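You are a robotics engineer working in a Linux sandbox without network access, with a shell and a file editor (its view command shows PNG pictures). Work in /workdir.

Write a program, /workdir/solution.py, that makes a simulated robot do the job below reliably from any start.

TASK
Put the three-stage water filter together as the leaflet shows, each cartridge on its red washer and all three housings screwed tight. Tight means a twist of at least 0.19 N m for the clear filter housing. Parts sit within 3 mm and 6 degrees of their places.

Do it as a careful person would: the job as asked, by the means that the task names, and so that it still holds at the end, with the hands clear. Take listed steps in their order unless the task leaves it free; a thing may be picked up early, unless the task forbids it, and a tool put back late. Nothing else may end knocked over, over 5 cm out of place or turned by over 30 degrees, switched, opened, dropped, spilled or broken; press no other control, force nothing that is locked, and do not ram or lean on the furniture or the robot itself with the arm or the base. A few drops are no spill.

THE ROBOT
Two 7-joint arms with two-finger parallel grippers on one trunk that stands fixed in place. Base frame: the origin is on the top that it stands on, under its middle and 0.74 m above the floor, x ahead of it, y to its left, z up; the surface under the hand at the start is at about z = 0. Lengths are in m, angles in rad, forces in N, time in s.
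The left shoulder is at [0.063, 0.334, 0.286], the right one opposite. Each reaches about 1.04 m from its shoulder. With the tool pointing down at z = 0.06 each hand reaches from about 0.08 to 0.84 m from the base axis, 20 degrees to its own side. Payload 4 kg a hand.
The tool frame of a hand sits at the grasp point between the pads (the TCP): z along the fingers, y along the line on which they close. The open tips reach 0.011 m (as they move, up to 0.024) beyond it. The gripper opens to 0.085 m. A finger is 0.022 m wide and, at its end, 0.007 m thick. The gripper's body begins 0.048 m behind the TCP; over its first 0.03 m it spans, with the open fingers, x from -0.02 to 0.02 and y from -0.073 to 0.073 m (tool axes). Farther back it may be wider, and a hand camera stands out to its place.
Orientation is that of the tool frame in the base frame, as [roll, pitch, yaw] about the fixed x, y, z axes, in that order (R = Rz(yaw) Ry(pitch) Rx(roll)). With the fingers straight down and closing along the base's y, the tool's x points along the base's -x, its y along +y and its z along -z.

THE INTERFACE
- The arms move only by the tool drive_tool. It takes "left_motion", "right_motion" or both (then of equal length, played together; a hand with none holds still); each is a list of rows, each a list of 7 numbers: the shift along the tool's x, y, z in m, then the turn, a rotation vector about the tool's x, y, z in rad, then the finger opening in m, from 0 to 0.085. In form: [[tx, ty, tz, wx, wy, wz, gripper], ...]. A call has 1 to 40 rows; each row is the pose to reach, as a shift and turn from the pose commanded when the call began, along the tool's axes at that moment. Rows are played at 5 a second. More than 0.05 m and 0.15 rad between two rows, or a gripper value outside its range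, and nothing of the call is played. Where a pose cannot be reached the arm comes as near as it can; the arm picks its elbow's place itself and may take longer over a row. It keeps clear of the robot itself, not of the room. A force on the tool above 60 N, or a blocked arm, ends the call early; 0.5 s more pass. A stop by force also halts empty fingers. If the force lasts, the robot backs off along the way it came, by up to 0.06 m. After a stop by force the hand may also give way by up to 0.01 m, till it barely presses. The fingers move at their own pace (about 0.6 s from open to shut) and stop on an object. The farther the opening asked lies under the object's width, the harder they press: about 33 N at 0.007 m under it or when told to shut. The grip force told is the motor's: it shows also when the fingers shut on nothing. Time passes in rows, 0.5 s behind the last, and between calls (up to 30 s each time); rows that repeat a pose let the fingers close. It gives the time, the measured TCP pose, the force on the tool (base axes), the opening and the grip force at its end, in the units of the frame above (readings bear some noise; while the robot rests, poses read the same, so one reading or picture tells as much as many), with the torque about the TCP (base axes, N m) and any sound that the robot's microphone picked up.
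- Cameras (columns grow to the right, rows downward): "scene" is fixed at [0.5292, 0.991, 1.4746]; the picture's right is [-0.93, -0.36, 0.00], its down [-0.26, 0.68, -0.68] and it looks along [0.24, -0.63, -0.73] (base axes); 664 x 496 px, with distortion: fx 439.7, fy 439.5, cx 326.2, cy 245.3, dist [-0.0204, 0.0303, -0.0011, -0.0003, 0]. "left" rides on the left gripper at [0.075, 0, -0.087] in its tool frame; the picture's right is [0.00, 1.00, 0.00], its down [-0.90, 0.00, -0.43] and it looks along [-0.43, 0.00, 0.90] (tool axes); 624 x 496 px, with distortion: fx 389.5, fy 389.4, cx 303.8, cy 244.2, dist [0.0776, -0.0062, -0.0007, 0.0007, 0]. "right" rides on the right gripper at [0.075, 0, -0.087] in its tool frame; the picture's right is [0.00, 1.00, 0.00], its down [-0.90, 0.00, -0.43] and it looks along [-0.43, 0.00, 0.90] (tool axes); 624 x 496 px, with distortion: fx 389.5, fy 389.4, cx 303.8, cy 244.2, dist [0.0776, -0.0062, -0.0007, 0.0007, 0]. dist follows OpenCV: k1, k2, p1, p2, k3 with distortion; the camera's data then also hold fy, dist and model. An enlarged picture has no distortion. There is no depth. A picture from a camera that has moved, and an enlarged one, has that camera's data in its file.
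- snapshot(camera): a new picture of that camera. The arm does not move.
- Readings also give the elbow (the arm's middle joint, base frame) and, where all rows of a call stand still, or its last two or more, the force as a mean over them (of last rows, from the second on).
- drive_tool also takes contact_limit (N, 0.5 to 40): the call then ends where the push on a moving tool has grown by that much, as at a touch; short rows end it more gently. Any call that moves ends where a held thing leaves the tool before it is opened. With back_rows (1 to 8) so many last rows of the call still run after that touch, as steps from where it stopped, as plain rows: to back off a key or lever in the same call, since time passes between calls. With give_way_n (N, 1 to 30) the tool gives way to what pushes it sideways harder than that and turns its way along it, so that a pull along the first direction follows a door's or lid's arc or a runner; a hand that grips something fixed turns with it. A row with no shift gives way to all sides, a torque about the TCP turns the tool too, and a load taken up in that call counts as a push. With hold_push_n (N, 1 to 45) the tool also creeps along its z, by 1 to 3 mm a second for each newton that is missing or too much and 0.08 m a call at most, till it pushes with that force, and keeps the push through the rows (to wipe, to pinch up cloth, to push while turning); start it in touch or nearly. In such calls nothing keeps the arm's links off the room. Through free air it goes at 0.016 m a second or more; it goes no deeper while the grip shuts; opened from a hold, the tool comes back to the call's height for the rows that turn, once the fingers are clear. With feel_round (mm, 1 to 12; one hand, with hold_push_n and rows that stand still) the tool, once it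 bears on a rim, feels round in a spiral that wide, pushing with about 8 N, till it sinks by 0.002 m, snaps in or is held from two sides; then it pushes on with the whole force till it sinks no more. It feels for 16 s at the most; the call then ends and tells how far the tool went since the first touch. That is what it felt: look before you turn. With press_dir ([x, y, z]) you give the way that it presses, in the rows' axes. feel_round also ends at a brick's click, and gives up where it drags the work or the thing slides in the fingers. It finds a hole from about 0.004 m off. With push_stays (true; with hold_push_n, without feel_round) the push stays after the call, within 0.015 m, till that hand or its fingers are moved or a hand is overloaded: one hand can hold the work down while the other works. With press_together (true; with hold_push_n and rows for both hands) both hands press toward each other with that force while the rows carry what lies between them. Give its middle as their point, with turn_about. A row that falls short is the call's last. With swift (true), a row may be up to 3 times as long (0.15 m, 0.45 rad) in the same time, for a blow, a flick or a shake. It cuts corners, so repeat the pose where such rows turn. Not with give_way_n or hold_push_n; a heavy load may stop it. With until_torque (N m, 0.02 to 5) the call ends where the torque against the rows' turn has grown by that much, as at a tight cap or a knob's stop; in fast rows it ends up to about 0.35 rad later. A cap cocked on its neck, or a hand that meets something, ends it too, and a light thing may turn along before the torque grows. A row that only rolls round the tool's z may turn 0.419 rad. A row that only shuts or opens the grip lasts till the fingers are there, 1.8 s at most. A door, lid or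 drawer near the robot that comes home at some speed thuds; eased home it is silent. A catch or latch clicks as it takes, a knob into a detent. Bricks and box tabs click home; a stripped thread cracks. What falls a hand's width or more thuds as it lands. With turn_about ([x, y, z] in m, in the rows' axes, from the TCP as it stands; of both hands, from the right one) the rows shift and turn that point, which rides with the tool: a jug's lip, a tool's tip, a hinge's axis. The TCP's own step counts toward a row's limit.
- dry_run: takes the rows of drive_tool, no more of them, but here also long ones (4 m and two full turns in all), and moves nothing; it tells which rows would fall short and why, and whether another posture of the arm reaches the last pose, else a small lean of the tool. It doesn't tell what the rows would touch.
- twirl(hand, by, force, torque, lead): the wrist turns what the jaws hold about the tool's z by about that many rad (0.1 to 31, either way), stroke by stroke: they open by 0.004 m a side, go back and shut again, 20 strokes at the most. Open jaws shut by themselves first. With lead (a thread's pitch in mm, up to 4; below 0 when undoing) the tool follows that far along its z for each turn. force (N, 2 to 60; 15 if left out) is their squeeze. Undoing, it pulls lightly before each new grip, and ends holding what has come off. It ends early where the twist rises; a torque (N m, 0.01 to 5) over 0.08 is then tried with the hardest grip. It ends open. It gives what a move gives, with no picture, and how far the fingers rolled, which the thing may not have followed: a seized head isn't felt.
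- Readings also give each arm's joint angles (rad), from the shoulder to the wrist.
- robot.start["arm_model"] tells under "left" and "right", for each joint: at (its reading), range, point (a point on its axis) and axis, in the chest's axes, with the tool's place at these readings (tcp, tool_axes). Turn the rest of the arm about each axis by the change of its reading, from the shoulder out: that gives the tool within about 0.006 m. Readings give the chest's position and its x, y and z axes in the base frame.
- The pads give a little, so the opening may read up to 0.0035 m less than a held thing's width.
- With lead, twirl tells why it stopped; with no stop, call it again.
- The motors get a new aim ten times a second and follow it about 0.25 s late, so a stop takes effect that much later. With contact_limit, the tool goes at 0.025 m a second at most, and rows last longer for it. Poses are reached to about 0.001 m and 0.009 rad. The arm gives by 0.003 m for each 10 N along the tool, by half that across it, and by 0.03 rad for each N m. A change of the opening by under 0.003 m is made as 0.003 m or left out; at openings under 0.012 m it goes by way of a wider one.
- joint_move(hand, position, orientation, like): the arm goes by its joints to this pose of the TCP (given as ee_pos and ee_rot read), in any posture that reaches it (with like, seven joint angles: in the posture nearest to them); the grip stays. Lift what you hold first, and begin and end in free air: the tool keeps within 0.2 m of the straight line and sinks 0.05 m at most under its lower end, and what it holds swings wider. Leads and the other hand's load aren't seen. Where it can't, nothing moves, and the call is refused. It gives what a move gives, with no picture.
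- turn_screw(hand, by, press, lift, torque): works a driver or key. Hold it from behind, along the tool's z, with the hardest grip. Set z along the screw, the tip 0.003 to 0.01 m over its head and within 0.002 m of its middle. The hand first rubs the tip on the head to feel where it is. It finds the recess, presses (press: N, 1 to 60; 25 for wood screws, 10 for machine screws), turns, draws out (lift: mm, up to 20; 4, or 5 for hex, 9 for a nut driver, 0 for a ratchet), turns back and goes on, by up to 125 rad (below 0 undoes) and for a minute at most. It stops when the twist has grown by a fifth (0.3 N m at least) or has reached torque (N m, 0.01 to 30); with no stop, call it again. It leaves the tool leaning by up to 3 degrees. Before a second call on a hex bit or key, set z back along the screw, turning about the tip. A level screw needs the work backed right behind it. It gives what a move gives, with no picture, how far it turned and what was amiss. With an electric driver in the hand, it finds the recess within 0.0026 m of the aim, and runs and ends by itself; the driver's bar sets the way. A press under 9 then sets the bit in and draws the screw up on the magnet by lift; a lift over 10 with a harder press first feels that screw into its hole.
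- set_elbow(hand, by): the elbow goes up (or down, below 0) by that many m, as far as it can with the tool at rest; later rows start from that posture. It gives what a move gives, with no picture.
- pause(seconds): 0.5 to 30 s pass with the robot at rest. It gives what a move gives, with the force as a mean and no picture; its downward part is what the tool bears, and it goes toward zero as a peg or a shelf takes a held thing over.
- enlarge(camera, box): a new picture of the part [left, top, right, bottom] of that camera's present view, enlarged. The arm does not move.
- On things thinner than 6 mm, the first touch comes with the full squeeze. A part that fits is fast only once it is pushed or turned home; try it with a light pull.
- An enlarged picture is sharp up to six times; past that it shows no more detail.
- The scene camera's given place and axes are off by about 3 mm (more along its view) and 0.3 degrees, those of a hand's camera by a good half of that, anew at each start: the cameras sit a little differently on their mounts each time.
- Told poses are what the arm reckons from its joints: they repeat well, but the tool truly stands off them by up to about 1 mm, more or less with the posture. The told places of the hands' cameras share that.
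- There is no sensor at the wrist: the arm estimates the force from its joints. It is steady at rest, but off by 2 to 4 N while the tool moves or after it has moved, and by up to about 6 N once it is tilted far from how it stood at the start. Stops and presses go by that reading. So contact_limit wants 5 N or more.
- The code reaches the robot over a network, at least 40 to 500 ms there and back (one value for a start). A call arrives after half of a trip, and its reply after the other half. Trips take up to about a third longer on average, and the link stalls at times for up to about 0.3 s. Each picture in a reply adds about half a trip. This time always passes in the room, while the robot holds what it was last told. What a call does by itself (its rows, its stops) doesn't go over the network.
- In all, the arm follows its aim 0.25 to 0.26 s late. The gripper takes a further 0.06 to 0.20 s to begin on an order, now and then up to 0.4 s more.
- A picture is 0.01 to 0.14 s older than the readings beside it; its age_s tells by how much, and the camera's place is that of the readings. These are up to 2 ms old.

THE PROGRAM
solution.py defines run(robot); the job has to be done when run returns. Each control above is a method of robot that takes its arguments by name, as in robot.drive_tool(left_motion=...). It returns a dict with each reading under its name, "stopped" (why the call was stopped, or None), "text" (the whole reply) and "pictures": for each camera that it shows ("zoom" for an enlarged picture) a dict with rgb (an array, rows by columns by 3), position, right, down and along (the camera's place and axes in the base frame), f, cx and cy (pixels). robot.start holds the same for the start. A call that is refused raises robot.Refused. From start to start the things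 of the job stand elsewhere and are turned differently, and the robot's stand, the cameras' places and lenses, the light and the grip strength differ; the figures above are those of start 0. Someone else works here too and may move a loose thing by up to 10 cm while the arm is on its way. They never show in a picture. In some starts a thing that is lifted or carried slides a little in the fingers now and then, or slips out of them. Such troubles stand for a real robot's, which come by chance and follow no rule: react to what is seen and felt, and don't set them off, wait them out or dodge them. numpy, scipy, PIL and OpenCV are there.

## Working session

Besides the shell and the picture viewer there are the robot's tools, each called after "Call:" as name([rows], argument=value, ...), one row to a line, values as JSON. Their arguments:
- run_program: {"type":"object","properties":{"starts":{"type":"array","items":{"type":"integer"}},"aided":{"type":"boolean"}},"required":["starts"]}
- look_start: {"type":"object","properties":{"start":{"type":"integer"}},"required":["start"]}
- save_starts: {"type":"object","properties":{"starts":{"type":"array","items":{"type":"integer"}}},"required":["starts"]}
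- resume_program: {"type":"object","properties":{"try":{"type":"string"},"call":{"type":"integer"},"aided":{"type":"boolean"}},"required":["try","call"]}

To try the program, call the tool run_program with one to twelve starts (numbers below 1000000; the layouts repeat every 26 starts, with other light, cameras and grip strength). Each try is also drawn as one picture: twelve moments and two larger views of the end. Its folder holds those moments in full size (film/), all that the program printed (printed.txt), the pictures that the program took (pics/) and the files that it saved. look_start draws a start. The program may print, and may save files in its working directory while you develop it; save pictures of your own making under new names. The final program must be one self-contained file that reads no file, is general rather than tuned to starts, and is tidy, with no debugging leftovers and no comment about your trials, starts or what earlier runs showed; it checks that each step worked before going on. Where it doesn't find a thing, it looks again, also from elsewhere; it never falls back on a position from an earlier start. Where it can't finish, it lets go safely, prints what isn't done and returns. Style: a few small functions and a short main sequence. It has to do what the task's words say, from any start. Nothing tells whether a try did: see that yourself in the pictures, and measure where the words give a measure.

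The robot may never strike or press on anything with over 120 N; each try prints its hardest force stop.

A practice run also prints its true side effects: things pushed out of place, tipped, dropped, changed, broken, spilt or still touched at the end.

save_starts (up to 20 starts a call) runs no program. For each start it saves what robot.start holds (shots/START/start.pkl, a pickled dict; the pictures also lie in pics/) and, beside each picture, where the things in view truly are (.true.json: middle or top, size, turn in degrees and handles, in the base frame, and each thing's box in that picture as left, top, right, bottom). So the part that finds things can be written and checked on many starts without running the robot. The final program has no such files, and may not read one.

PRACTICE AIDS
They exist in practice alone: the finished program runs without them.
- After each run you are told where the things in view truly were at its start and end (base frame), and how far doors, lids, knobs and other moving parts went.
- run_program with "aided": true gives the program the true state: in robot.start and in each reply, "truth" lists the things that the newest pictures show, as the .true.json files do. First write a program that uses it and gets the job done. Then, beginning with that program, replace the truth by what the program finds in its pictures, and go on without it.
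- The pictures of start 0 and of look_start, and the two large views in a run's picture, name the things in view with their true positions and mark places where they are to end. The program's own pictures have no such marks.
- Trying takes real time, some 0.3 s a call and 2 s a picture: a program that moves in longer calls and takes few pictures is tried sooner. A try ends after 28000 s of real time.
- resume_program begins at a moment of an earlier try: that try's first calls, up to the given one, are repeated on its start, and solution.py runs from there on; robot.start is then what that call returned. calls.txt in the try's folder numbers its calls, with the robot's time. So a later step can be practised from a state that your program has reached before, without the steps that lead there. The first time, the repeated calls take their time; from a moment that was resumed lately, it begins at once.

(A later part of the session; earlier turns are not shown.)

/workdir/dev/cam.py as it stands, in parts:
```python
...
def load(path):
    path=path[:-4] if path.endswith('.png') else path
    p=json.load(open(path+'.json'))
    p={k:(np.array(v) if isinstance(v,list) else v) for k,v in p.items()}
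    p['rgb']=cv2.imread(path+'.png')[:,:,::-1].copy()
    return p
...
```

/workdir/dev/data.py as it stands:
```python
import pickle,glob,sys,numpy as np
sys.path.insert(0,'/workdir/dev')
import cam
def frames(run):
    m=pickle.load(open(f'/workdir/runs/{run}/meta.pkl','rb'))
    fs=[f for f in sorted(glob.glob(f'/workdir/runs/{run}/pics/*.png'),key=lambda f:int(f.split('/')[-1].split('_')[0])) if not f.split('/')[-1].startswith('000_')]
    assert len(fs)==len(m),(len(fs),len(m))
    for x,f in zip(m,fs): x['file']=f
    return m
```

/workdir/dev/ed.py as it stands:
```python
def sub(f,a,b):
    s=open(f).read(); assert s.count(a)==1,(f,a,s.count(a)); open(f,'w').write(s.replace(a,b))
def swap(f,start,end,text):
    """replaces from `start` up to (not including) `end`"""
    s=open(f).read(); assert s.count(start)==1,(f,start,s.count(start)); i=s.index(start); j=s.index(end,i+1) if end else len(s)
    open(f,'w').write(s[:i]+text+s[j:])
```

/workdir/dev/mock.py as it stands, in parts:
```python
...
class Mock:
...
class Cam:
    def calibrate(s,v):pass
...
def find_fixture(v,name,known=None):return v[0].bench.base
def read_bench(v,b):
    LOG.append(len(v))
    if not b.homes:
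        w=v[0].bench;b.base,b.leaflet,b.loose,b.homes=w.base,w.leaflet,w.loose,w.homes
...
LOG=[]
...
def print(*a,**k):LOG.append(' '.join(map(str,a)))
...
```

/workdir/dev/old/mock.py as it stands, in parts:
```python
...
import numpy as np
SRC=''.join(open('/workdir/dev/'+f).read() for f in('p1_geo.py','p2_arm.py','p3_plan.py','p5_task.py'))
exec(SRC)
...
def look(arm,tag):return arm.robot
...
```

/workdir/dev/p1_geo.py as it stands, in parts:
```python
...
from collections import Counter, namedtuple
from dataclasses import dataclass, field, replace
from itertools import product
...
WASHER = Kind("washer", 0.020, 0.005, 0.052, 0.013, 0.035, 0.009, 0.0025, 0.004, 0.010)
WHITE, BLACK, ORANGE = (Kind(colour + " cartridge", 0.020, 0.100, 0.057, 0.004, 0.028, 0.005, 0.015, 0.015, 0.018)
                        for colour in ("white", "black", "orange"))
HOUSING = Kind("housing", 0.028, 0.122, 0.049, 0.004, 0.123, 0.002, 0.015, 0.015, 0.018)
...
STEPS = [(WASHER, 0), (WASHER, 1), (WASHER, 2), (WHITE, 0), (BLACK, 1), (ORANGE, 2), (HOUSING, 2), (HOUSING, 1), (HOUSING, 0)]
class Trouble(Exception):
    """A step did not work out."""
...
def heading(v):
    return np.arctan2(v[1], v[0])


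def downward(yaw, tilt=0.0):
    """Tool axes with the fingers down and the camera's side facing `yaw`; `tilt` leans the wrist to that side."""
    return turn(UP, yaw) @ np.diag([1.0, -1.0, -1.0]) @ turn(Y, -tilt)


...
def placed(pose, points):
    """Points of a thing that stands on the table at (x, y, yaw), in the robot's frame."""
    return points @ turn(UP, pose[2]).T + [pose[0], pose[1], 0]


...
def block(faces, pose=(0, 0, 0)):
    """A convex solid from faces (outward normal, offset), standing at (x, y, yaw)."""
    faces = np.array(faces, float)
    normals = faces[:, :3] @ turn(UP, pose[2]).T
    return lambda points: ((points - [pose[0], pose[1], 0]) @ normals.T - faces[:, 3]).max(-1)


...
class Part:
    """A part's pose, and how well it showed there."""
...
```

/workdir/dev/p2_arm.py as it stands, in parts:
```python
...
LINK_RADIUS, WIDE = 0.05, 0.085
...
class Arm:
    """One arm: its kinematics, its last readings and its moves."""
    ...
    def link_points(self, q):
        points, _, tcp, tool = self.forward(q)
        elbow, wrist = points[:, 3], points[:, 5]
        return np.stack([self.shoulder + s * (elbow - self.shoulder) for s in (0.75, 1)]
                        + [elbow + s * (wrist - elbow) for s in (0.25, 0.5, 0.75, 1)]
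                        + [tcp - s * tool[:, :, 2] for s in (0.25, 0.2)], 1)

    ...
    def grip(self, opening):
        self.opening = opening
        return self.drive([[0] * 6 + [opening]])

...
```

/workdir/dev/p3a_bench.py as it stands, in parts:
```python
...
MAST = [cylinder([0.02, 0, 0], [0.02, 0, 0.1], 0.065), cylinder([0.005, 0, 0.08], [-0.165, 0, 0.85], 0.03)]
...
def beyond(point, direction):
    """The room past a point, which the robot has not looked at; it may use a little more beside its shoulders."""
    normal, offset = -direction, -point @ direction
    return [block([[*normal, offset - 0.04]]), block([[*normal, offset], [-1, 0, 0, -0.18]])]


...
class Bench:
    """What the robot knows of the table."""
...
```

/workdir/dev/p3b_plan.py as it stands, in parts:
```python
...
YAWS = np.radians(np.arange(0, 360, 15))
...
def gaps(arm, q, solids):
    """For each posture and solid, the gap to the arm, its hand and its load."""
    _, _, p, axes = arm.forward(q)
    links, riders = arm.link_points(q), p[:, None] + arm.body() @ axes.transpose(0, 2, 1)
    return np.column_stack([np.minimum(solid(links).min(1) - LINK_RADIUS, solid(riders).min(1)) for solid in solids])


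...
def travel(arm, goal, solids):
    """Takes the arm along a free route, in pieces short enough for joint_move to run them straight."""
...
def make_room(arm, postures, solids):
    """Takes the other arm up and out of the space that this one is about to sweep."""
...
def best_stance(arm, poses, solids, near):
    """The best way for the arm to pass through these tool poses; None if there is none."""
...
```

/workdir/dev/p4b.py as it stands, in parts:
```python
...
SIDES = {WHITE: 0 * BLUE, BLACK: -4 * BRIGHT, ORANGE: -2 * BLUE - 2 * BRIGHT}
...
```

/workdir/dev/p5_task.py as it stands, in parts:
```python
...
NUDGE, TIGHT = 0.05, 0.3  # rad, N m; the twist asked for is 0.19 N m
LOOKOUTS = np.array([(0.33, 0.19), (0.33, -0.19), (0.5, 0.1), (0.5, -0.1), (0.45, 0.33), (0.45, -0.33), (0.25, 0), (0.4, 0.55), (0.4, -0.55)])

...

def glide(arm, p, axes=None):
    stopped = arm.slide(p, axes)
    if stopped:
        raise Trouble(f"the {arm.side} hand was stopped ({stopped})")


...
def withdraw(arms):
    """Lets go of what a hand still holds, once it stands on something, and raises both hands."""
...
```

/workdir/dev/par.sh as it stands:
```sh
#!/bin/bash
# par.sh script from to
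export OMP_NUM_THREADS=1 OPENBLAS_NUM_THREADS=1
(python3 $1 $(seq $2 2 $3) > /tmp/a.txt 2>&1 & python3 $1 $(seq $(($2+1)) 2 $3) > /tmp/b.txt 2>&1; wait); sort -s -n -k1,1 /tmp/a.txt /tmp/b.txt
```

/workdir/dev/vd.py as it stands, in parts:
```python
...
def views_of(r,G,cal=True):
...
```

```bash
cd /workdir/dev && cat > m3.py <<'E'
from mock import *
import mock
from builtins import print
for lim in (.33,.355):
 for place in [(.33,.19),(.38,.17),(.42,.15),(.42,.19),(.45,.2)]:
  out=[]
  for n in range(26):
    m=Mock(n);arms=[Arm(m,'left'),Arm(m,'right')];arms[0].other,arms[1].other=arms[::-1];b=Bench();mock.LOG.clear()
    withdraw(arms)
    for arm in arms:
        solids=MAST+[block([[0,0,1,.28]])]+beyond(max(lim,arm.p@arm.outward+.1)*arm.outward,arm.outward)
        st=best_stance(arm, [(np.array([place[0], place[1]*arm.outward[1], 0.39]), downward(0))], solids, arm.q)
        g=gaps(arm,np.linspace(arm.q,st.q,20),solids)
        out.append((g.min(), (g.min(0)-g[[0,-1]].min(0)).min(),np.abs(st.q-arm.q)[:6].max()))
  out=np.array(out).reshape(26,2,3)
  print(lim,place,out.min(0)[:,:2].ravel(),out.max(0)[:,2],np.median(out,0)[:,2])
for n in range(26):
    m=Mock(n);print(n,*[(a.p,a.q[:3]) for a in m.k.values()])
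E
python3 m3.py
```

```text
0.33 (0.33, 0.19) [-0.068 -0.127 -0.148 -0.122] [1.991 2.122] [1.773 1.156]
0.33 (0.38, 0.17) [-0.003 -0.035 -0.148 -0.038] [1.893 1.676] [1.282 0.98 ]
0.33 (0.42, 0.15) [-0.003 -0.043 -0.148 -0.04 ] [1.893 1.676] [1.385 1.033]
0.33 (0.42, 0.19) [-0.003 -0.041 -0.148 -0.041] [1.8   1.676] [1.463 1.013]
0.33 (0.45, 0.2) [-0.003 -0.04  -0.148 -0.05 ] [1.751 1.676] [1.332 1.088]
0.355 (0.33, 0.19) [-0.056 -0.11  -0.148 -0.094] [1.907 1.939] [1.596 1.156]
0.355 (0.38, 0.17) [ 0.022 -0.035 -0.148 -0.038] [1.893 1.676] [1.282 0.98 ]
0.355 (0.42, 0.15) [ 0.022 -0.038 -0.148 -0.04 ] [1.893 1.676] [0.938 0.916]
0.355 (0.42, 0.19) [ 0.021 -0.041 -0.148 -0.041] [1.8   1.676] [1.463 1.013]
0.355 (0.45, 0.2) [ 0.022 -0.04  -0.148 -0.05 ] [1.751 1.676] [1.332 1.088]
0 (array([ 0.459, -0.024,  0.367]), array([ 0.671,  0.555, -0.109])) (array([ 0.472, -0.412,  0.266]), array([0.568, 0.46 , 1.14 ]))
1 (array([0.543, 0.018, 0.297]), array([ 0.443,  0.691, -0.302])) (array([ 0.348, -0.301,  0.35 ]), array([ 1.907, -0.573,  1.117]))
2 (array([0.536, 0.091, 0.296]), array([ 0.334,  0.567, -0.241])) (array([ 0.434, -0.452,  0.298]), array([0.469, 0.318, 1.059]))
3 (array([0.46 , 0.032, 0.366]), array([ 0.545,  0.462, -0.172])) (array([ 0.219, -0.642,  0.328]), array([-0.501,  0.105,  0.679]))
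4 (array([0.458, 0.039, 0.366]), array([ 0.537,  0.446, -0.162])) (array([ 0.499, -0.544,  0.299]), array([-0.023,  0.495,  0.723]))
5 (array([0.062, 0.677, 0.322]), array([-1.429,  0.094,  0.155])) (array([0.375, 0.029, 0.366]), array([0.889, 0.395, 0.07 ]))
6 (array([ 0.46 , -0.005,  0.366]), array([ 0.558,  0.533, -0.28 ])) (array([ 0.218, -0.642,  0.364]), array([-0.761,  0.083,  0.384]))
7 (array([0.169, 0.663, 0.364]), array([-0.995,  0.083,  0.293])) (array([0.375, 0.031, 0.304]), array([0.893, 0.413, 0.068]))
8 (array([ 0.46 , -0.007,  0.366]), array([ 0.696,  0.522, -0.005])) (array([ 0.48 , -0.496,  0.283]), array([0.139, 0.425, 0.78 ]))
9 (array([0.536, 0.09 , 0.267]), array([ 0.294,  0.59 , -0.316])) (array([ 0.428, -0.336,  0.308]), array([ 2.103, -0.726,  1.364]))
10 (array([0.458, 0.043, 0.366]), array([ 0.481,  0.448, -0.253])) (array([ 0.443, -0.425,  0.3  ]), array([0.463, 0.286, 0.938]))
11 (array([ 0.543, -0.01 ,  0.294]), array([ 0.554,  0.723, -0.143])) (array([ 0.216, -0.643,  0.323]), array([-0.66 ,  0.102,  0.508]))
12 (array([0.541, 0.051, 0.299]), array([ 0.327,  0.649, -0.419])) (array([ 0.408, -0.36 ,  0.313]), array([ 1.975, -0.694,  1.322]))
13 (array([0.456, 0.057, 0.367]), array([ 0.407,  0.43 , -0.333])) (array([ 0.415, -0.469,  0.344]), array([0.34 , 0.208, 0.899]))
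14 (array([ 0.459, -0.03 ,  0.365]), array([0.762, 0.561, 0.068])) (array([ 0.531, -0.417,  0.268]), array([0.399, 0.557, 0.977]))
15 (array([0.459, 0.032, 0.366]), array([ 0.545,  0.46 , -0.171])) (array([ 0.211, -0.641,  0.353]), array([-0.415,  0.081,  0.782]))
16 (array([0.46 , 0.02 , 0.366]), array([ 0.56 ,  0.482, -0.182])) (array([ 0.351, -0.296,  0.349]), array([ 1.93 , -0.567,  1.139]))
17 (array([0.458, 0.041, 0.366]), array([ 0.534,  0.443, -0.161])) (array([ 0.353, -0.294,  0.353]), array([ 1.938, -0.562,  1.143]))
18 (array([0.169, 0.662, 0.335]), array([-0.915,  0.095,  0.382])) (array([0.451, 0.09 , 0.272]), array([ 0.81 ,  0.671, -0.019]))
19 (array([0.169, 0.663, 0.341]), array([-0.974,  0.092,  0.316])) (array([0.374, 0.041, 0.265]), array([0.868, 0.455, 0.004]))
20 (array([0.46 , 0.007, 0.366]), array([ 0.676,  0.493, -0.002])) (array([ 0.218, -0.643,  0.36 ]), array([-0.336,  0.098,  0.866]))
21 (array([0.065, 0.68 , 0.288]), array([-1.251,  0.124,  0.354])) (array([0.373, 0.046, 0.263]), array([0.878, 0.463, 0.007]))
22 (array([0.542, 0.034, 0.287]), array([0.653, 0.644, 0.222])) (array([ 0.438, -0.322,  0.263]), array([-0.884,  0.754, -1.613]))
23 (array([0.46 , 0.016, 0.366]), array([0.664, 0.479, 0.002])) (array([ 0.462, -0.511,  0.264]), array([0.071, 0.402, 0.721]))
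24 (array([0.46 , 0.01 , 0.365]), array([0.692, 0.489, 0.038])) (array([ 0.423, -0.463,  0.304]), array([0.466, 0.295, 1.083]))
25 (array([0.46 , 0.016, 0.366]), array([ 0.663,  0.48 , -0.   ])) (array([ 0.444, -0.453,  0.352]), array([0.549, 0.36 , 1.241]))
```

```bash
cd /workdir/dev && cat > /tmp/e.py <<'E'
import sys; sys.path.insert(0,'/workdir/dev')
from ed import *
swap('p5_task.py','LOOKOUTS = ','def glide','''LOOKOUTS = [(0.42, 0.15), (0.42, -0.15), (0.3, 0), (0.55, 0.2), (0.55, -0.2), (0.4, 0.4), (0.4, -0.4), (0.4, 0.6), (0.4, -0.6)]


def unexplored(arms, bench):
    """What the arms keep out of till the table has been looked at: all that is low, or far to one side."""
    solids = MAST + [block([[0, 0, 1, 0.28]])]
    for arm in arms:
        taken = (arm.link_points(arm.q)[0] @ arm.outward).max() + 0.1 * (arm.p @ arm.outward > 0.25) + 0.02
        past_base = 0 if bench.base is None else 0.5 + bench.base[1] * arm.outward[1]
        solids += beyond(max(0.355, taken, past_base) * arm.outward, arm.outward)
    return solids


def look_round(arms, bench, place):
    """Pictures of the table from high over a place, with the wrist turned to four sides."""
    arm, solids, views = arms[int(place[1] < 0)], bench.solids() if bench.homes else unexplored(arms, bench), []
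    stance = best_stance(arm, [(np.array([max(place[0], 0.25), place[1], 0.39]), downward(0))], solids, arm.q)
    if stance:
        rolls = np.sort((stance.q[6] + YAWS[::6] + np.pi) % (2 * np.pi) - np.pi).clip(-2.9, 2.9)[::1 if arm.q[6] < 0 else -1]
        postures = np.column_stack([np.tile(stance.q[:6], (4, 1)), rolls])
    if not stance or gaps(arm, postures, solids).min() < 0.005:
        raise Trouble("there is no room to look from")
    make_room(arm, [stance.q], solids)
    arm.grip(WIDE)
    for q in postures:
        travel(arm, q, solids)
        views.append(arm.look())
    arm.camera.calibrate(views)
    return views


def survey(arms, bench):
    """Looks over the middle of the table and past both ends of the base, and from more places while something is missing."""
    views, first = [], LOOKOUTS[:2] if abs(arms[0].p[1]) < abs(arms[1].p[1]) else LOOKOUTS[1::-1]
    for places in [first] + [[place] for place in LOOKOUTS[2:]]:
        try:
            for place in places:
                views += look_round(arms, bench, place)
            bench.base = find_fixture(views, "base", bench.base)
            for end in placed(bench.base, np.outer([-0.3, 0.3], X))[:, :2]:
                if all(np.linalg.norm(view.p[:2] - end) > 0.2 for view in views):
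                    with suppress(Trouble):
                        views += look_round(arms, bench, end)
            return read_bench(views, bench)
        except Trouble as trouble:
            print(f"Looking again: {trouble}.")
    raise Trouble("not all parts are found")


''')
sub('p1_geo.py','from dataclasses','from contextlib import suppress\nfrom dataclasses')
E
python3 /tmp/e.py; cat > m2.py <<'E'
from mock import *
import mock
from builtins import print
def lr(*a):
    try:return len(look_round(*a))
    except Trouble as e:return str(e)[:8]
for n in map(int,sys.argv[1:]):
    m=Mock(n);arms=[Arm(m,'left'),Arm(m,'right')];arms[0].other,arms[1].other=arms[::-1];b=Bench();mock.LOG.clear()
    withdraw(arms);survey(arms,b);q=[a.q.copy() for a in arms];t=m.t;survey(arms,b)
    n2=[lr(arms,b,p) for p in LOOKOUTS]
    print(n,mock.LOG,round(t),q[0][:3],q[1][:3],n2)
E
./par.sh m2.py 0 25
```

```text
0 [16, 16] 67 [0.924 0.002 0.   ] [ 0.09   0.551 -0.   ] [4, 4, 4, 4, 4, 4, 4, 4, 4]
1 [12, 12] 51 [1.018 0.265 0.762] [ 0.196 -0.21   0.705] [4, 4, 4, 4, 4, 'there is', 4, 'there is', 4]
2 [12, 12] 54 [1.018 0.265 0.761] [-0.641 -0.185 -0.   ] [4, 4, 4, 4, 4, 'there is', 4, 'there is', 4]
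3 [12, 12] 54 [1.018 0.265 0.762] [-0.706 -0.154 -0.   ] [4, 4, 4, 4, 4, 'there is', 4, 'there is', 4]
4 [12, 12] 53 [1.018 0.265 0.762] [-0.705 -0.155 -0.   ] [4, 4, 4, 4, 4, 'there is', 4, 'there is', 4]
5 [12, 16] 56 [-0.639 -0.026  0.   ] [1.018 0.265 0.762] [4, 4, 4, 4, 4, 4, 'there is', 4, 'there is']
6 [12, 12] 55 [1.019 0.264 0.763] [-0.657 -0.179 -0.   ] [4, 4, 4, 4, 4, 'there is', 4, 'there is', 4]
7 [12, 16] 54 [-0.719 -0.147  0.   ] [1.018 0.265 0.762] [4, 4, 4, 4, 4, 4, 'there is', 4, 'there is']
8 [12, 12] 51 [1.017 0.265 0.76 ] [-0.72  -0.146 -0.   ] [4, 4, 4, 4, 4, 'there is', 4, 'there is', 4]
9 [12, 12] 53 [1.017 0.265 0.761] [ 0.169 -0.224  0.635] [4, 4, 4, 4, 4, 'there is', 4, 'there is', 4]
10 [12, 12] 54 [1.018 0.265 0.762] [-0.7   -0.158 -0.   ] [4, 4, 4, 4, 4, 'there is', 4, 'there is', 4]
11 [12, 12] 55 [1.018 0.264 0.762] [-0.709 -0.153 -0.   ] [4, 4, 4, 4, 4, 'there is', 4, 'there is', 4]
12 [8, 8] 36 [1.017 0.265 0.761] [1.018 0.265 0.762] [4, 4, 4, 4, 4, 4, 4, 'there is', 'there is']
13 [12, 12] 54 [1.017 0.265 0.761] [-0.676 -0.169 -0.   ] [4, 4, 4, 4, 4, 'there is', 4, 'there is', 4]
14 [12, 12] 53 [1.017 0.265 0.761] [-0.675 -0.138 -0.   ] [4, 4, 4, 4, 4, 'there is', 4, 'there is', 4]
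15 [12, 12] 53 [1.018 0.264 0.762] [-0.735 -0.139 -0.   ] [4, 4, 4, 4, 4, 'there is', 4, 'there is', 4]
16 [12, 12] 53 [1.017 0.265 0.761] [ 0.215 -0.204  0.741] [4, 4, 4, 4, 4, 'there is', 4, 'there is', 4]
17 [12, 12] 52 [1.019 0.264 0.762] [ 0.177 -0.218  0.662] [4, 4, 4, 4, 4, 'there is', 4, 'there is', 4]
18 [12, 16] 54 [-0.706 -0.154  0.   ] [1.017 0.265 0.76 ] [4, 4, 4, 4, 4, 4, 'there is', 4, 'there is']
19 [12, 16] 55 [-0.78  -0.112  0.   ] [1.017 0.265 0.761] [4, 4, 4, 4, 4, 4, 'there is', 4, 'there is']
20 [12, 12] 52 [1.018 0.265 0.762] [-0.756 -0.127 -0.   ] [4, 4, 4, 4, 4, 'there is', 4, 'there is', 4]
21 [12, 16] 55 [-0.663 -0.047  0.   ] [1.019 0.264 0.762] [4, 4, 4, 4, 4, 4, 'there is', 4, 'there is']
22 [12, 12] 51 [1.019 0.264 0.762] [-0.677 -0.169 -0.   ] [4, 4, 4, 4, 4, 'there is', 4, 'there is', 4]
23 [12, 12] 52 [1.017 0.265 0.761] [-0.668 -0.172 -0.   ] [4, 4, 4, 4, 4, 'there is', 4, 'there is', 4]
24 [12, 12] 53 [1.018 0.265 0.761] [-0.642 -0.184 -0.   ] [4, 4, 4, 4, 4, 'there is', 4, 'there is', 4]
25 [12, 12] 54 [1.018 0.265 0.762] [-0.706 -0.154 -0.   ] [4, 4, 4, 4, 4, 'there is', 4, 'there is', 4]
```

```bash
cd /workdir/dev && cat > /tmp/e.py <<'E'
import sys; sys.path.insert(0,'/workdir/dev')
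from ed import *
swap('p5_task.py','def unexplored','def look_round','''def unexplored(bench):
    """What the arms keep out of till the table has been looked at: all that is low, or far to one side."""
    solids = MAST + [block([[0, 0, 1, 0.28]])]
    for side in (-1, 1):
        solids += beyond(max(0.355, 0 if bench.base is None else 0.5 + side * bench.base[1]) * side * Y, side * Y)
    return solids


''')
sub('p5_task.py','unexplored(arms, bench)','unexplored(bench)')
E
python3 /tmp/e.py; ./par.sh m2.py 0 25 | cut -c1-150
```

```text
0 [16, 16] 67 [0.924 0.002 0.   ] [ 0.09   0.551 -0.   ] [4, 4, 4, 4, 4, 4, 4, 4, 4]
1 [12, 12] 53 [1.018 0.265 0.762] [ 0.196 -0.21   0.705] [4, 4, 4, 4, 4, 'there is', 4, 'there is', 4]
2 [12, 12] 52 [1.018 0.265 0.761] [ 0.154 -0.237  0.579] [4, 4, 4, 4, 4, 'there is', 4, 'there is', 4]
3 [12, 12] 57 [1.018 0.265 0.762] [ 0.183 -0.216  0.675] [4, 4, 4, 4, 4, 'there is', 4, 'there is', 4]
4 [12, 12] 53 [1.018 0.265 0.762] [ 0.182 -0.216  0.673] [4, 4, 4, 4, 4, 'there is', 4, 'there is', 4]
5 ['Looking again: no free way for the left arm.', 12, 16] 66 [ 0.875 -0.159  1.304] [1.216 0.178 1.194] [4, 4, 4, 4, 4, 4, 'there is', 4, 'there is']
6 [12, 12] 59 [1.019 0.264 0.763] [ 0.156 -0.233  0.597] [4, 4, 4, 4, 4, 'there is', 4, 'there is', 4]
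7 [12, 16] 61 [ 0.194 -0.211  0.7  ] [1.018 0.265 0.762] [4, 4, 4, 4, 4, 4, 'there is', 4, 'there is']
8 [12, 12] 50 [1.017 0.265 0.76 ] [ 0.196 -0.211  0.702] [4, 4, 4, 4, 4, 'there is', 4, 'there is', 4]
9 [12, 12] 54 [1.017 0.265 0.761] [ 0.169 -0.224  0.635] [4, 4, 4, 4, 4, 'there is', 4, 'there is', 4]
10 [12, 12] 52 [1.018 0.265 0.762] [ 0.178 -0.218  0.664] [4, 4, 4, 4, 4, 'there is', 4, 'there is', 4]
11 [12, 12] 57 [1.018 0.264 0.762] [ 0.184 -0.215  0.678] [4, 4, 4, 4, 4, 'there is', 4, 'there is', 4]
12 [8, 8] 36 [1.017 0.265 0.761] [1.26  0.381 1.214] [4, 4, 4, 4, 4, 4, 4, 'there is', 'there is']
13 [12, 12] 52 [1.017 0.265 0.761] [ 0.166 -0.226  0.627] [4, 4, 4, 4, 4, 'there is', 4, 'there is', 4]
14 [12, 12] 52 [1.017 0.265 0.761] [ 0.27  -0.205  0.732] [4, 4, 4, 4, 4, 'there is', 4, 'there is', 4]
15 [12, 12] 57 [1.018 0.264 0.762] [ 0.208 -0.206  0.73 ] [4, 4, 4, 4, 4, 'there is', 4, 'there is', 4]
16 [12, 12] 54 [1.017 0.265 0.761] [ 0.215 -0.204  0.741] [4, 4, 4, 4, 4, 'there is', 4, 'there is', 4]
17 [12, 12] 53 [1.019 0.264 0.762] [ 0.177 -0.218  0.662] [4, 4, 4, 4, 4, 'there is', 4, 'there is', 4]
18 [12, 16] 61 [ 0.184 -0.216  0.675] [1.017 0.265 0.76 ] [4, 4, 4, 4, 4, 4, 'there is', 4, 'there is']
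19 [12, 16] 61 [ 0.271 -0.19   0.839] [1.017 0.265 0.761] [4, 4, 4, 4, 4, 4, 'there is', 4, 'there is']
20 [12, 12] 56 [1.018 0.265 0.762] [ 0.233 -0.199  0.776] [4, 4, 4, 4, 4, 'there is', 4, 'there is', 4]
21 ['Looking again: no free way for the left arm.', 12, 16] 68 [ 0.725 -0.163  1.178] [1.217 0.178 1.195] [4, 4, 4, 4, 4, 4, 'there is', 4, 'there is'
22 [12, 12] 56 [1.019 0.264 0.762] [ 0.165 -0.226  0.627] [4, 4, 4, 4, 4, 'there is', 4, 'there is', 4]
23 [12, 12] 52 [1.017 0.265 0.761] [ 0.163 -0.228  0.616] [4, 4, 4, 4, 4, 'there is', 4, 'there is', 4]
24 [12, 12] 52 [1.018 0.265 0.761] [ 0.154 -0.237  0.58 ] [4, 4, 4, 4, 4, 'there is', 4, 'there is', 4]
25 [12, 12] 51 [1.018 0.265 0.762] [ 0.183 -0.216  0.674] [4, 4, 4, 4, 4, 'there is', 4, 'there is', 4]
```

```bash
cd /workdir/dev && cat > /tmp/e.py <<'E'
import sys; sys.path.insert(0,'/workdir/dev')
from ed import *
swap('p5_task.py','def unexplored','def look_round','''def unexplored(arms, bench):
    """What the arms keep out of till the table has been looked at: all that is low, or far to one side."""
    solids = MAST + [block([[0, 0, 1, 0.28]])]
    for arm in arms:
        in_use = (arm.link_points(arm.q) @ arm.outward).max() + 0.08
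        past_base = 0 if bench.base is None else 0.5 + bench.base[1] * arm.outward[1]
        solids += beyond(max(0.355, in_use, past_base) * arm.outward, arm.outward)
    return solids


''')
sub('p5_task.py','unexplored(bench)','unexplored(arms, bench)')
E
python3 /tmp/e.py; ./par.sh m2.py 0 25 | cut -c1-110
```

```text
0 [16, 16] 67 [0.924 0.002 0.   ] [ 0.09   0.551 -0.   ] [4, 4, 4, 4, 4, 4, 4, 4, 4]
1 [12, 12] 51 [1.018 0.265 0.762] [ 0.196 -0.21   0.705] [4, 4, 4, 4, 4, 'there is', 4, 'there is', 4]
2 [12, 12] 54 [1.018 0.265 0.761] [-0.641 -0.185 -0.   ] [4, 4, 4, 4, 4, 'there is', 4, 'there is', 4]
3 [12, 12] 54 [1.018 0.265 0.762] [-0.706 -0.154 -0.   ] [4, 4, 4, 4, 4, 'there is', 4, 'there is', 4]
4 [12, 12] 53 [1.018 0.265 0.762] [-0.705 -0.155 -0.   ] [4, 4, 4, 4, 4, 'there is', 4, 'there is', 4]
5 [12, 16] 56 [-0.639 -0.026  0.   ] [1.018 0.265 0.762] [4, 4, 4, 4, 4, 4, 'there is', 4, 'there is']
6 [12, 12] 55 [1.019 0.264 0.763] [-0.657 -0.179 -0.   ] [4, 4, 4, 4, 4, 'there is', 4, 'there is', 4]
7 [12, 16] 54 [-0.719 -0.147  0.   ] [1.018 0.265 0.762] [4, 4, 4, 4, 4, 4, 'there is', 4, 'there is']
8 [12, 12] 51 [1.017 0.265 0.76 ] [-0.72  -0.146 -0.   ] [4, 4, 4, 4, 4, 'there is', 4, 'there is', 4]
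9 [12, 12] 53 [1.017 0.265 0.761] [ 0.169 -0.224  0.635] [4, 4, 4, 4, 4, 'there is', 4, 'there is', 4]
10 [12, 12] 54 [1.018 0.265 0.762] [-0.7   -0.158 -0.   ] [4, 4, 4, 4, 4, 'there is', 4, 'there is', 4]
11 [12, 12] 55 [1.018 0.264 0.762] [-0.709 -0.153 -0.   ] [4, 4, 4, 4, 4, 'there is', 4, 'there is', 4]
12 [8, 8] 36 [1.017 0.265 0.761] [1.018 0.265 0.762] [4, 4, 4, 4, 4, 4, 4, 'there is', 'there is']
13 [12, 12] 54 [1.017 0.265 0.761] [-0.676 -0.169 -0.   ] [4, 4, 4, 4, 4, 'there is', 4, 'there is', 4]
14 [12, 12] 53 [1.017 0.265 0.761] [-0.675 -0.138 -0.   ] [4, 4, 4, 4, 4, 'there is', 4, 'there is', 4]
15 [12, 12] 53 [1.018 0.264 0.762] [-0.735 -0.139 -0.   ] [4, 4, 4, 4, 4, 'there is', 4, 'there is', 4]
16 [12, 12] 53 [1.017 0.265 0.761] [ 0.215 -0.204  0.741] [4, 4, 4, 4, 4, 'there is', 4, 'there is', 4]
17 [12, 12] 52 [1.019 0.264 0.762] [ 0.177 -0.218  0.662] [4, 4, 4, 4, 4, 'there is', 4, 'there is', 4]
18 [12, 16] 54 [-0.706 -0.154  0.   ] [1.017 0.265 0.76 ] [4, 4, 4, 4, 4, 4, 'there is', 4, 'there is']
19 [12, 16] 55 [-0.78  -0.112  0.   ] [1.017 0.265 0.761] [4, 4, 4, 4, 4, 4, 'there is', 4, 'there is']
20 [12, 12] 52 [1.018 0.265 0.762] [-0.756 -0.127 -0.   ] [4, 4, 4, 4, 4, 'there is', 4, 'there is', 4]
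21 [12, 16] 56 [-0.663 -0.047  0.   ] [1.019 0.264 0.762] [4, 4, 4, 4, 4, 4, 'there is', 4, 'there is']
22 [12, 12] 51 [1.019 0.264 0.762] [-0.677 -0.169 -0.   ] [4, 4, 4, 4, 4, 'there is', 4, 'there is', 4]
23 [12, 12] 52 [1.017 0.265 0.761] [-0.668 -0.172 -0.   ] [4, 4, 4, 4, 4, 'there is', 4, 'there is', 4]
24 [12, 12] 53 [1.018 0.265 0.761] [-0.642 -0.184 -0.   ] [4, 4, 4, 4, 4, 'there is', 4, 'there is', 4]
25 [12, 12] 54 [1.018 0.265 0.762] [-0.706 -0.154 -0.   ] [4, 4, 4, 4, 4, 'there is', 4, 'there is', 4]
```

```bash
cd /workdir/dev && ./par.sh mock.py 0 51 | cut -c1-170
```

```text
0 [16, 'The filter is assembled.'] sim 495s calls 333 cpu 6s []
1 [12, 'The filter is assembled.'] sim 532s calls 345 cpu 9s []
2 [12, 'The filter is assembled.'] sim 556s calls 357 cpu 12s ['limit left [ 1.32  0.97 -0.14  0.23  0.13  1.94 -1.59] <module> run withdraw slide']
3 [12, 'The filter is assembled.'] sim 538s calls 347 cpu 10s []
4 [12, 'The filter is assembled.'] sim 551s calls 351 cpu 10s []
5 [12, 'The filter is assembled.'] sim 552s calls 365 cpu 13s []
6 [12, 'The filter is assembled.'] sim 545s calls 354 cpu 11s []
7 [12, 'The filter is assembled.'] sim 556s calls 347 cpu 11s ['limit right [ 1.37  0.99  0.13  0.25 -0.12  1.9  -1.1 ] <module> run withdraw slide']
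8 [12, 'The filter is assembled.'] sim 532s calls 348 cpu 10s []
9 [12, 'The filter is assembled.'] sim 531s calls 347 cpu 10s []
10 [12, 'The filter is assembled.'] sim 555s calls 357 cpu 15s []
11 [12, 'The filter is assembled.'] sim 543s calls 351 cpu 10s []
12 [8, 'The filter is assembled.'] sim 467s calls 326 cpu 6s []
13 [12, 'The filter is assembled.'] sim 546s calls 354 cpu 11s []
14 [12, 'The filter is assembled.'] sim 548s calls 356 cpu 11s []
15 [12, 'The filter is assembled.'] sim 557s calls 355 cpu 18s []
16 [12, 'The filter is assembled.'] sim 553s calls 346 cpu 11s []
17 [12, 'The filter is assembled.'] sim 523s calls 344 cpu 10s []
18 [12, 'The filter is assembled.'] sim 539s calls 342 cpu 11s ['limit right [ 1.35  0.99  0.14  0.27 -0.13  1.89 -0.55] <module> run withdraw slide']
19 [12, 'The filter is assembled.'] sim 538s calls 343 cpu 11s ['limit right [ 1.35  1.09  0.11  0.2  -0.1   1.85 -0.83] <module> run withdraw slide']
20 [12, 'The filter is assembled.'] sim 540s calls 347 cpu 11s []
21 [12, 'The filter is assembled.'] sim 526s calls 347 cpu 12s []
22 [12, 'The filter is assembled.'] sim 521s calls 346 cpu 10s []
23 [12, 'The filter is assembled.'] sim 541s calls 349 cpu 11s []
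24 [12, 'The filter is assembled.'] sim 553s calls 374 cpu 11s []
25 [12, 'The filter is assembled.'] sim 564s calls 373 cpu 10s []
26 [16, 'The filter is assembled.'] sim 502s calls 334 cpu 6s []
27 [12, 'The filter is assembled.'] sim 537s calls 351 cpu 10s []
28 [12, 'The filter is assembled.'] sim 540s calls 355 cpu 12s ['limit left [ 1.3   0.94 -0.15  0.3   0.12  1.9  -1.06] <module> run withdraw slide']
29 [12, 'The filter is assembled.'] sim 531s calls 343 cpu 9s []
30 [12, 'The filter is assembled.'] sim 555s calls 351 cpu 11s []
31 [12, 'The filter is assembled.'] sim 557s calls 370 cpu 12s []
32 [12, 'The filter is assembled.'] sim 542s calls 353 cpu 10s []
33 [12, 'The filter is assembled.'] sim 533s calls 340 cpu 10s ['limit right [ 1.35  1.03  0.14  0.17 -0.13  1.94 -0.57] <module> run withdraw slide']
34 [12, 'The filter is assembled.'] sim 531s calls 342 cpu 9s []
35 [12, 'The filter is assembled.'] sim 530s calls 345 cpu 9s []
36 [12, 'The filter is assembled.'] sim 555s calls 356 cpu 12s []
37 [12, 'The filter is assembled.'] sim 542s calls 350 cpu 10s []
38 [8, 'The filter is assembled.'] sim 467s calls 325 cpu 6s []
39 [12, 'The filter is assembled.'] sim 560s calls 356 cpu 11s []
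40 [12, 'The filter is assembled.'] sim 553s calls 354 cpu 10s []
41 [12, 'The filter is assembled.'] sim 557s calls 353 cpu 14s []
42 [12, 'The filter is assembled.'] sim 539s calls 347 cpu 10s []
43 [12, 'The filter is assembled.'] sim 524s calls 346 cpu 10s []
44 [12, 'The filter is assembled.'] sim 542s calls 344 cpu 11s ['limit right [ 1.35  1.06  0.15  0.02 -0.14  2.06 -0.59] <module> run withdraw slide']
45 [12, 'The filter is assembled.'] sim 578s calls 362 cpu 12s ['limit right [ 1.17  0.98 -0.8   0.33 -2.53 -1.76  0.42] <module> run withdraw slide']
46 [12, 'The filter is assembled.'] sim 539s calls 346 cpu 10s []
47 [16, 'The filter is assembled.'] sim 608s calls 373 cpu 11s ['limit right [ 1.17  0.98 -0.76  0.33 -2.53 -1.74  0.18] <module> run withdraw slide']
48 [12, 'The filter is assembled.'] sim 522s calls 347 cpu 10s []
49 [12, 'The filter is assembled.'] sim 541s calls 350 cpu 10s []
50 [12, 'The filter is assembled.'] sim 548s calls 355 cpu 12s []
51 [12, 'The filter is assembled.'] sim 527s calls 343 cpu 10s []
```

```bash
cd /workdir/dev && cat vd.py vd2.py w1.py r3.py
```

```text
# vision test helpers
import sys,glob,pickle,types,time
sys.path.insert(0,'/workdir/dev')
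import data,cam,mont
import numpy as np
np.set_printoptions(precision=2,suppress=True,linewidth=200)
RUNS=['019_start%d'%i for i in(1,3,4,6,7,8,9,10,11,13,15,16)]+['018_start%d'%i for i in(2,5,12,35)]+['017_start14']
def tru(f,name): return [t for t in f['truth'] if name in t['name']]
def src(*fs): return ''.join(open('/workdir/dev/'+f+'.py').read() for f in fs)
def views_of(r,G,cal=True):
    F=data.frames(r);C={}
    for f in F:
        p=cam.load(f['file'])
        if f['side'] not in C: C[f['side']]=G['Camera'](p,f['p'],f['axes'])
        f['view']=G['View'](C[f['side']],p['rgb'],f['p'],f['axes'],f['width'])
    if cal:
        for s,c in C.items(): c.calibrate([f['view'] for f in F[:8] if f['side']==s])
    return F
def first_survey(F):
    n=[f['tag']!='survey' for f in F].index(True);return F[:n]
def overlay(v,model,origin,axes,zoom=4,half=70,centre=None):
    import cv2
    img=cv2.remap(v.rgb,*v.camera.maps,cv2.INTER_LINEAR)
    fr=axes
    if model.round:
        ac=np.cross(axes[:,2],v.eye-origin);ac/=np.linalg.norm(ac);fr=np.stack([np.cross(ac,axes[:,2]),ac,axes[:,2]],1)
    P=v.pixels(origin+model.probes[:,:3]@fr.T);Q=v.pixels(origin+(model.probes[:,:3]+0.001*model.probes[:,3:6])@fr.T)
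    c=P.mean(0) if centre is None else v.pixels(centre)
    M=np.array([[zoom,0,zoom*(half-c[0])],[0,zoom,zoom*(half-c[1])]],float)
    out=cv2.warpAffine(img,M,(2*half*zoom,2*half*zoom),flags=cv2.INTER_CUBIC)
    for p,q in zip(P,Q):
        a=M@[*p,1];b=M@[*q,1];cv2.circle(out,tuple(np.int32(a.round())),2,(0,255,0),-1);cv2.line(out,tuple(np.int32(a.round())),tuple(np.int32(b.round())),(255,255,0),1)
    return out
def sheet(imgs,cols,name='/workdir/view/m.png'):
    from PIL import Image
    h,w=imgs[0].shape[:2];rows=-(-len(imgs)//cols);S=np.zeros((rows*h,cols*w,3),np.uint8)
    for i,m in enumerate(imgs):S[i//cols*h:(i//cols+1)*h,i%cols*w:(i%cols+1)*w]=m
    Image.fromarray(S).save(name)
from vd import *
exec(src('p1_geo','p2_arm','p3a_bench','p3b_plan','p4a','p4b','p4c','p5_task'))
def kind_of(t):
    n=t['name']
    return WASHER if 'washer' in n else HOUSING if 'filter housing' in n else {'white':WHITE,'black':BLACK,'orange':ORANGE}[n.split()[0]] if ' cartridge' in n else None
def tparts(f): return [Part(kind_of(t),np.array([*t['centre'][:2],t['foot_top_z'][0]])) for t in f['truth'] if kind_of(t)]
def tpose(fs,name,d=0):
    t=[t for f in fs for t in tru(f,name)][0];return np.array([*t['centre'][:2],np.radians(t['yaw']+d)])
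rng=np.random.default_rng(0)
from vd2 import *
for n in map(int,sys.argv[1:]):
    F=first_survey(views_of(RUNS[n],globals()));b=Bench();t=time.time()
    try:read_bench([f['view'] for f in F],b)
    except Trouble as e:print(n,'TROUBLE',e);continue
    T=[p for f in F for p in tparts(f)]
    d=lambda a,c:np.r_[(a-c)[:2]*1e3,np.degrees((a[2]-c[2]+np.pi)%(2*np.pi)-np.pi)].round(1)
    print(n,len(F),f'{time.time()-t:.0f}s',d(b.base,tpose(F,'base')),d(b.leaflet,tpose(F,'leaflet',-90)),' '.join(f"{p.kind.name[:2]} {min(np.linalg.norm((p.foot-q.foot)[:2]) for q in T if q.kind is p.kind)*1e3:.1f}/{p.score:.2f}" for p in b.loose),flush=True)
from vd2 import *
for r in('023_start22','023_start23','023_start24','023_start25'):
    for f in data.frames(r):
        if f['tag']=='survey' and f['side']=='left':print(r,f['t'],f['q'])
S=[(r,first_survey(views_of(r,globals()))) for r in RUNS[::2]]
for pl in(-5*BLUE,-8*BLUE,2*BRIGHT-8*BLUE):
    M=mirrored(False, line([0.096, 0, 0], [0.096, 0.21, 0], X, pl, 6),line([0.096, 0.21, 0], [0.023, 0.21, 0.13], Y, pl, 8))
    out=[]
    for r,F in S:
        V=[f['view'] for f in F];T=tpose(F,'leaflet',-90)
        a=refine(V,M,np.append(T[:2],0),turn(UP,T[2]),.018*LEVEL,[.1*UP]);out.append([a.score,np.linalg.norm(a.origin[:2]-T[:2])*1e3])
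    print(np.array(out).T)
```

```bash
cd /workdir/dev && ./par.sh w1.py 0 16 | cut -c1-210; cat data.py; ls ../runs/023_start22; tail -c 1500 ../runs/023_start22/printed.txt | head -30
```

```text
0 12 34s [ 0.8 -0.4  0.3] [1.2 0.7 0.7] wa 0.1/0.74 wa 0.6/0.73 wa 0.6/0.72 wh 0.5/0.81 bl 0.6/1.01 or 0.5/0.94 ho 0.5/0.74 ho 0.5/0.66 ho 0.2/0.65
1 12 33s [ 0.7 -0.3  0.7] [0.1 0.4 0.5] wa 1.4/0.65 wa 1.0/0.64 wa 1.1/0.63 wh 1.3/0.79 bl 1.2/0.95 or 1.5/0.85 ho 1.1/0.78 ho 0.2/0.69 ho 0.5/0.69
2 12 33s [-0.3 -0.4  0.5] [-0.5  0.6 -0.2] wa 0.6/0.75 wa 0.8/0.74 wa 0.9/0.71 wh 0.5/0.83 bl 1.3/1.00 or 0.7/0.90 ho 1.1/0.74 ho 0.1/0.72 ho 0.8/0.62
3 12 33s [ 1.2  0.7 -0.3] [-0.  -0.5 -0.2] wa 0.3/0.77 wa 0.4/0.76 wa 0.9/0.73 wh 0.5/0.86 bl 0.5/0.98 or 0.7/0.92 ho 1.2/0.79 ho 0.8/0.78 ho 0.2/0.76
4 12 34s [1.1 0.5 0.1] [ 1.3 -0.3 -0.1] wa 0.9/0.79 wa 0.4/0.77 wa 0.8/0.76 wh 0.3/0.86 bl 0.6/0.89 or 0.3/0.96 ho 2.0/1.01 ho 1.0/0.99 ho 0.5/0.86
5 12 33s [ 0.3  0.5 -0.6] [-0.9 -0.9 -0.2] wa 0.7/0.73 wa 1.0/0.72 wa 1.0/0.70 wh 0.5/0.84 bl 0.5/1.00 or 0.2/0.92 ho 0.8/0.83 ho 0.9/0.75 ho 0.4/0.74
6 12 35s [ 0.1 -1.7 -0. ] [ 0.2 -1.5  0.3] wa 1.2/0.71 wa 1.7/0.70 wa 1.5/0.68 wh 0.2/0.82 bl 0.9/0.99 or 1.2/0.92 ho 1.7/0.60 ho 2.4/0.58 ho 1.8/0.52
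7 12 35s [ 0.2 -0.   0. ] [-0.4  0.6  0.3] wa 0.4/0.69 wa 0.3/0.68 wa 0.3/0.66 wh 0.8/0.82 bl 0.1/0.99 or 0.8/0.89 ho 0.5/0.82 ho 0.5/0.75 ho 0.2/0.73
8 12 32s [-0.1  0.5 -0.3] [-0.7 -0.9 -0.3] wa 0.4/0.73 wa 0.3/0.72 wa 0.4/0.71 wh 0.6/0.83 bl 0.5/1.00 or 0.8/0.87 ho 1.6/0.91 ho 1.5/0.87 ho 1.1/0.75
9 12 33s [-0.3  0.4  0.6] [-0.7  1.6  0.4] wa 0.7/0.73 wa 0.9/0.70 wa 0.9/0.70 wh 0.4/0.81 bl 0.4/0.99 or 0.6/0.90 ho 0.8/0.88 ho 1.0/0.80 ho 1.2/0.75
10 12 33s [ 0.9 -0.6 -0.2] [-0.1 -0.1  0.5] wa 0.4/0.73 wa 0.9/0.72 wa 0.3/0.72 wh 0.1/0.82 bl 0.1/1.01 or 0.7/0.91 ho 0.4/0.75 ho 0.1/0.73 ho 1.2/0.73
11 12 35s [-1.   1.  -0.4] [-2.1 -0.5 -0.5] wa 2.1/0.72 wa 1.0/0.70 wa 1.5/0.69 wh 0.9/0.80 bl 1.3/1.01 or 0.6/0.91 ho 1.8/0.73 ho 1.0/0.66 ho 2.3/0.65
12 12 34s [ 0.4 -0.5  0.3] [ 0.8 -0.3 -0.1] wa 0.8/0.77 wa 1.3/0.74 wa 0.8/0.74 wh 0.9/0.83 bl 0.8/0.96 or 1.2/0.93 ho 0.6/0.84 ho 0.7/0.79 ho 0.3/0.74
13 16 49s [ 0.8  0.3 -0.2] [ 0.   0.5 -0.4] wa 0.5/0.68 wa 0.1/0.66 wa 0.7/0.65 wh 0.5/0.76 bl 0.2/0.88 or 0.4/0.94 ho 0.2/0.89 ho 0.1/0.81 ho 0.4/0.79
14 8 27s [ 0.1  0.6 -0.7] [ 0.1  1.2 -0.2] wa 1.0/0.76 wa 1.2/0.73 wa 1.5/0.67 wh 1.1/0.71 bl 0.9/0.91 or 1.6/0.95 ho 0.9/0.91 ho 1.0/0.92 ho 0.8/0.84
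15 12 40s [ 0.8 -1.1  0. ] [ 0.7 -0.   0.4] wa 0.2/0.75 wa 0.8/0.74 wa 0.8/0.73 wh 0.6/0.88 bl 0.6/1.00 or 0.9/0.92 ho 0.9/0.82 ho 0.7/0.74 ho 0.7/0.70
16 8 28s [ 0.8 -0.2 -0.3] [0.1 0.7 0.1] wa 0.1/0.80 wa 0.1/0.78 wa 0.4/0.76 wh 0.1/0.92 bl 0.1/1.02 or 0.3/0.94 ho 0.8/0.85 ho 1.5/0.77 ho 1.3/0.74
import pickle,glob,sys,numpy as np
sys.path.insert(0,'/workdir/dev')
import cam
def frames(run):
    m=pickle.load(open(f'/workdir/runs/{run}/meta.pkl','rb'))
    fs=[f for f in sorted(glob.glob(f'/workdir/runs/{run}/pics/*.png'),key=lambda f:int(f.split('/')[-1].split('_')[0])) if not f.split('/')[-1].startswith('000_')]
    assert len(fs)==len(m),(len(fs),len(m))
    for x,f in zip(m,fs): x['file']=f
    return m
calls.txt
film
film.png
meta.pkl
pics
printed.txt
solution.py
states.pkl
                                                                                                                                                                                                                                                                                                                                                                                                                                                                                                                                                                                                                                                                                                                                                                                                                                                                                                                                                                                                                                                                                                                                                                                                                                                                                                                                                                                                                                                                                                                                                           
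```

```bash
cd /workdir/dev && cat > f1.py <<'E'
# replays read_bench states of a run: f1.py run stateindex
from vd2 import *
KINDS={k.name:k for k in(WASHER,WHITE,BLACK,ORANGE,HOUSING)}
def state(r,i):
    S=pickle.load(open(f'/workdir/runs/{r}/states.pkl','rb'));end,n,d=S[i];d=pickle.loads(d)
    for k in('loose','homes'):d[k]=[Part(KINDS[a],b,c) for a,b,c in d[k]]
    d['fitted']=STEPS[:d['fitted']]
    return end,n,Bench(**d),len(S)
def tinfo(F,part):
    name={"w":"washer" if part.kind is WASHER else "white","b":"black","o":"orange","h":"filter housing"}[part.kind.name[0]]
    c=[t for f in F for t in f['truth'] if name in t['name'] and (part.kind not in SIDES or 'cartridge' in t['name'])]
    if not c:return '-'
    t=min(c,key=lambda t:np.linalg.norm(t['centre']-part.middle))
    return f"err {((part.middle-t['centre'])*1e3).round(1)} tilt {t['tilt']} vs {np.degrees(np.arccos(part.axis[2])):.0f} yaw {t['yaw']} vs {np.degrees(heading(part.axis)):.0f}"
if __name__=='__main__':
  for r in sys.argv[1:]:
    r,i=r.split(':');end,n,b,ns=state(r,int(i));F=views_of(r,globals())[end-n:end];t=time.time()
    try:read_bench([f['view'] for f in F],b)
    except Trouble as e:print(r,'TROUBLE',e,f'{time.time()-t:.0f}s');continue
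    print(r,ns,n,f'{time.time()-t:.0f}s',len(b.fitted))
    for p in b.loose:print('   ',p.kind.name,p.foot*1e3,f'{p.score:.2f}',tinfo(F,p))
E
for r in 22 23 24 25; do python3 - <<E
import pickle
S=pickle.load(open('/workdir/runs/023_start$r/states.pkl','rb'));M=pickle.load(open('/workdir/runs/023_start$r/meta.pkl','rb'));print([s[:2] for s in S],len(M),[m['tag'] for m in M[-10:]])
E
done
```

```text
[(12, 12)] 38 [('pick', 'black cartridge'), ('pick', 'black cartridge'), 'survey', 'survey', 'survey', 'survey', 'survey', 'survey', 'survey', 'survey']
[(12, 12)] 42 [('pick', 'orange cartridge'), ('pick', 'orange cartridge'), 'survey', 'survey', 'survey', 'survey', 'survey', 'survey', 'survey', 'survey']
[(12, 12)] 38 [('pick', 'black cartridge'), ('pick', 'black cartridge'), 'survey', 'survey', 'survey', 'survey', 'survey', 'survey', 'survey', 'survey']
[(12, 12)] 39 [('pick', 'black cartridge'), ('pick', 'black cartridge'), 'survey', 'survey', 'survey', 'survey', 'survey', 'survey', 'survey', 'survey']
```

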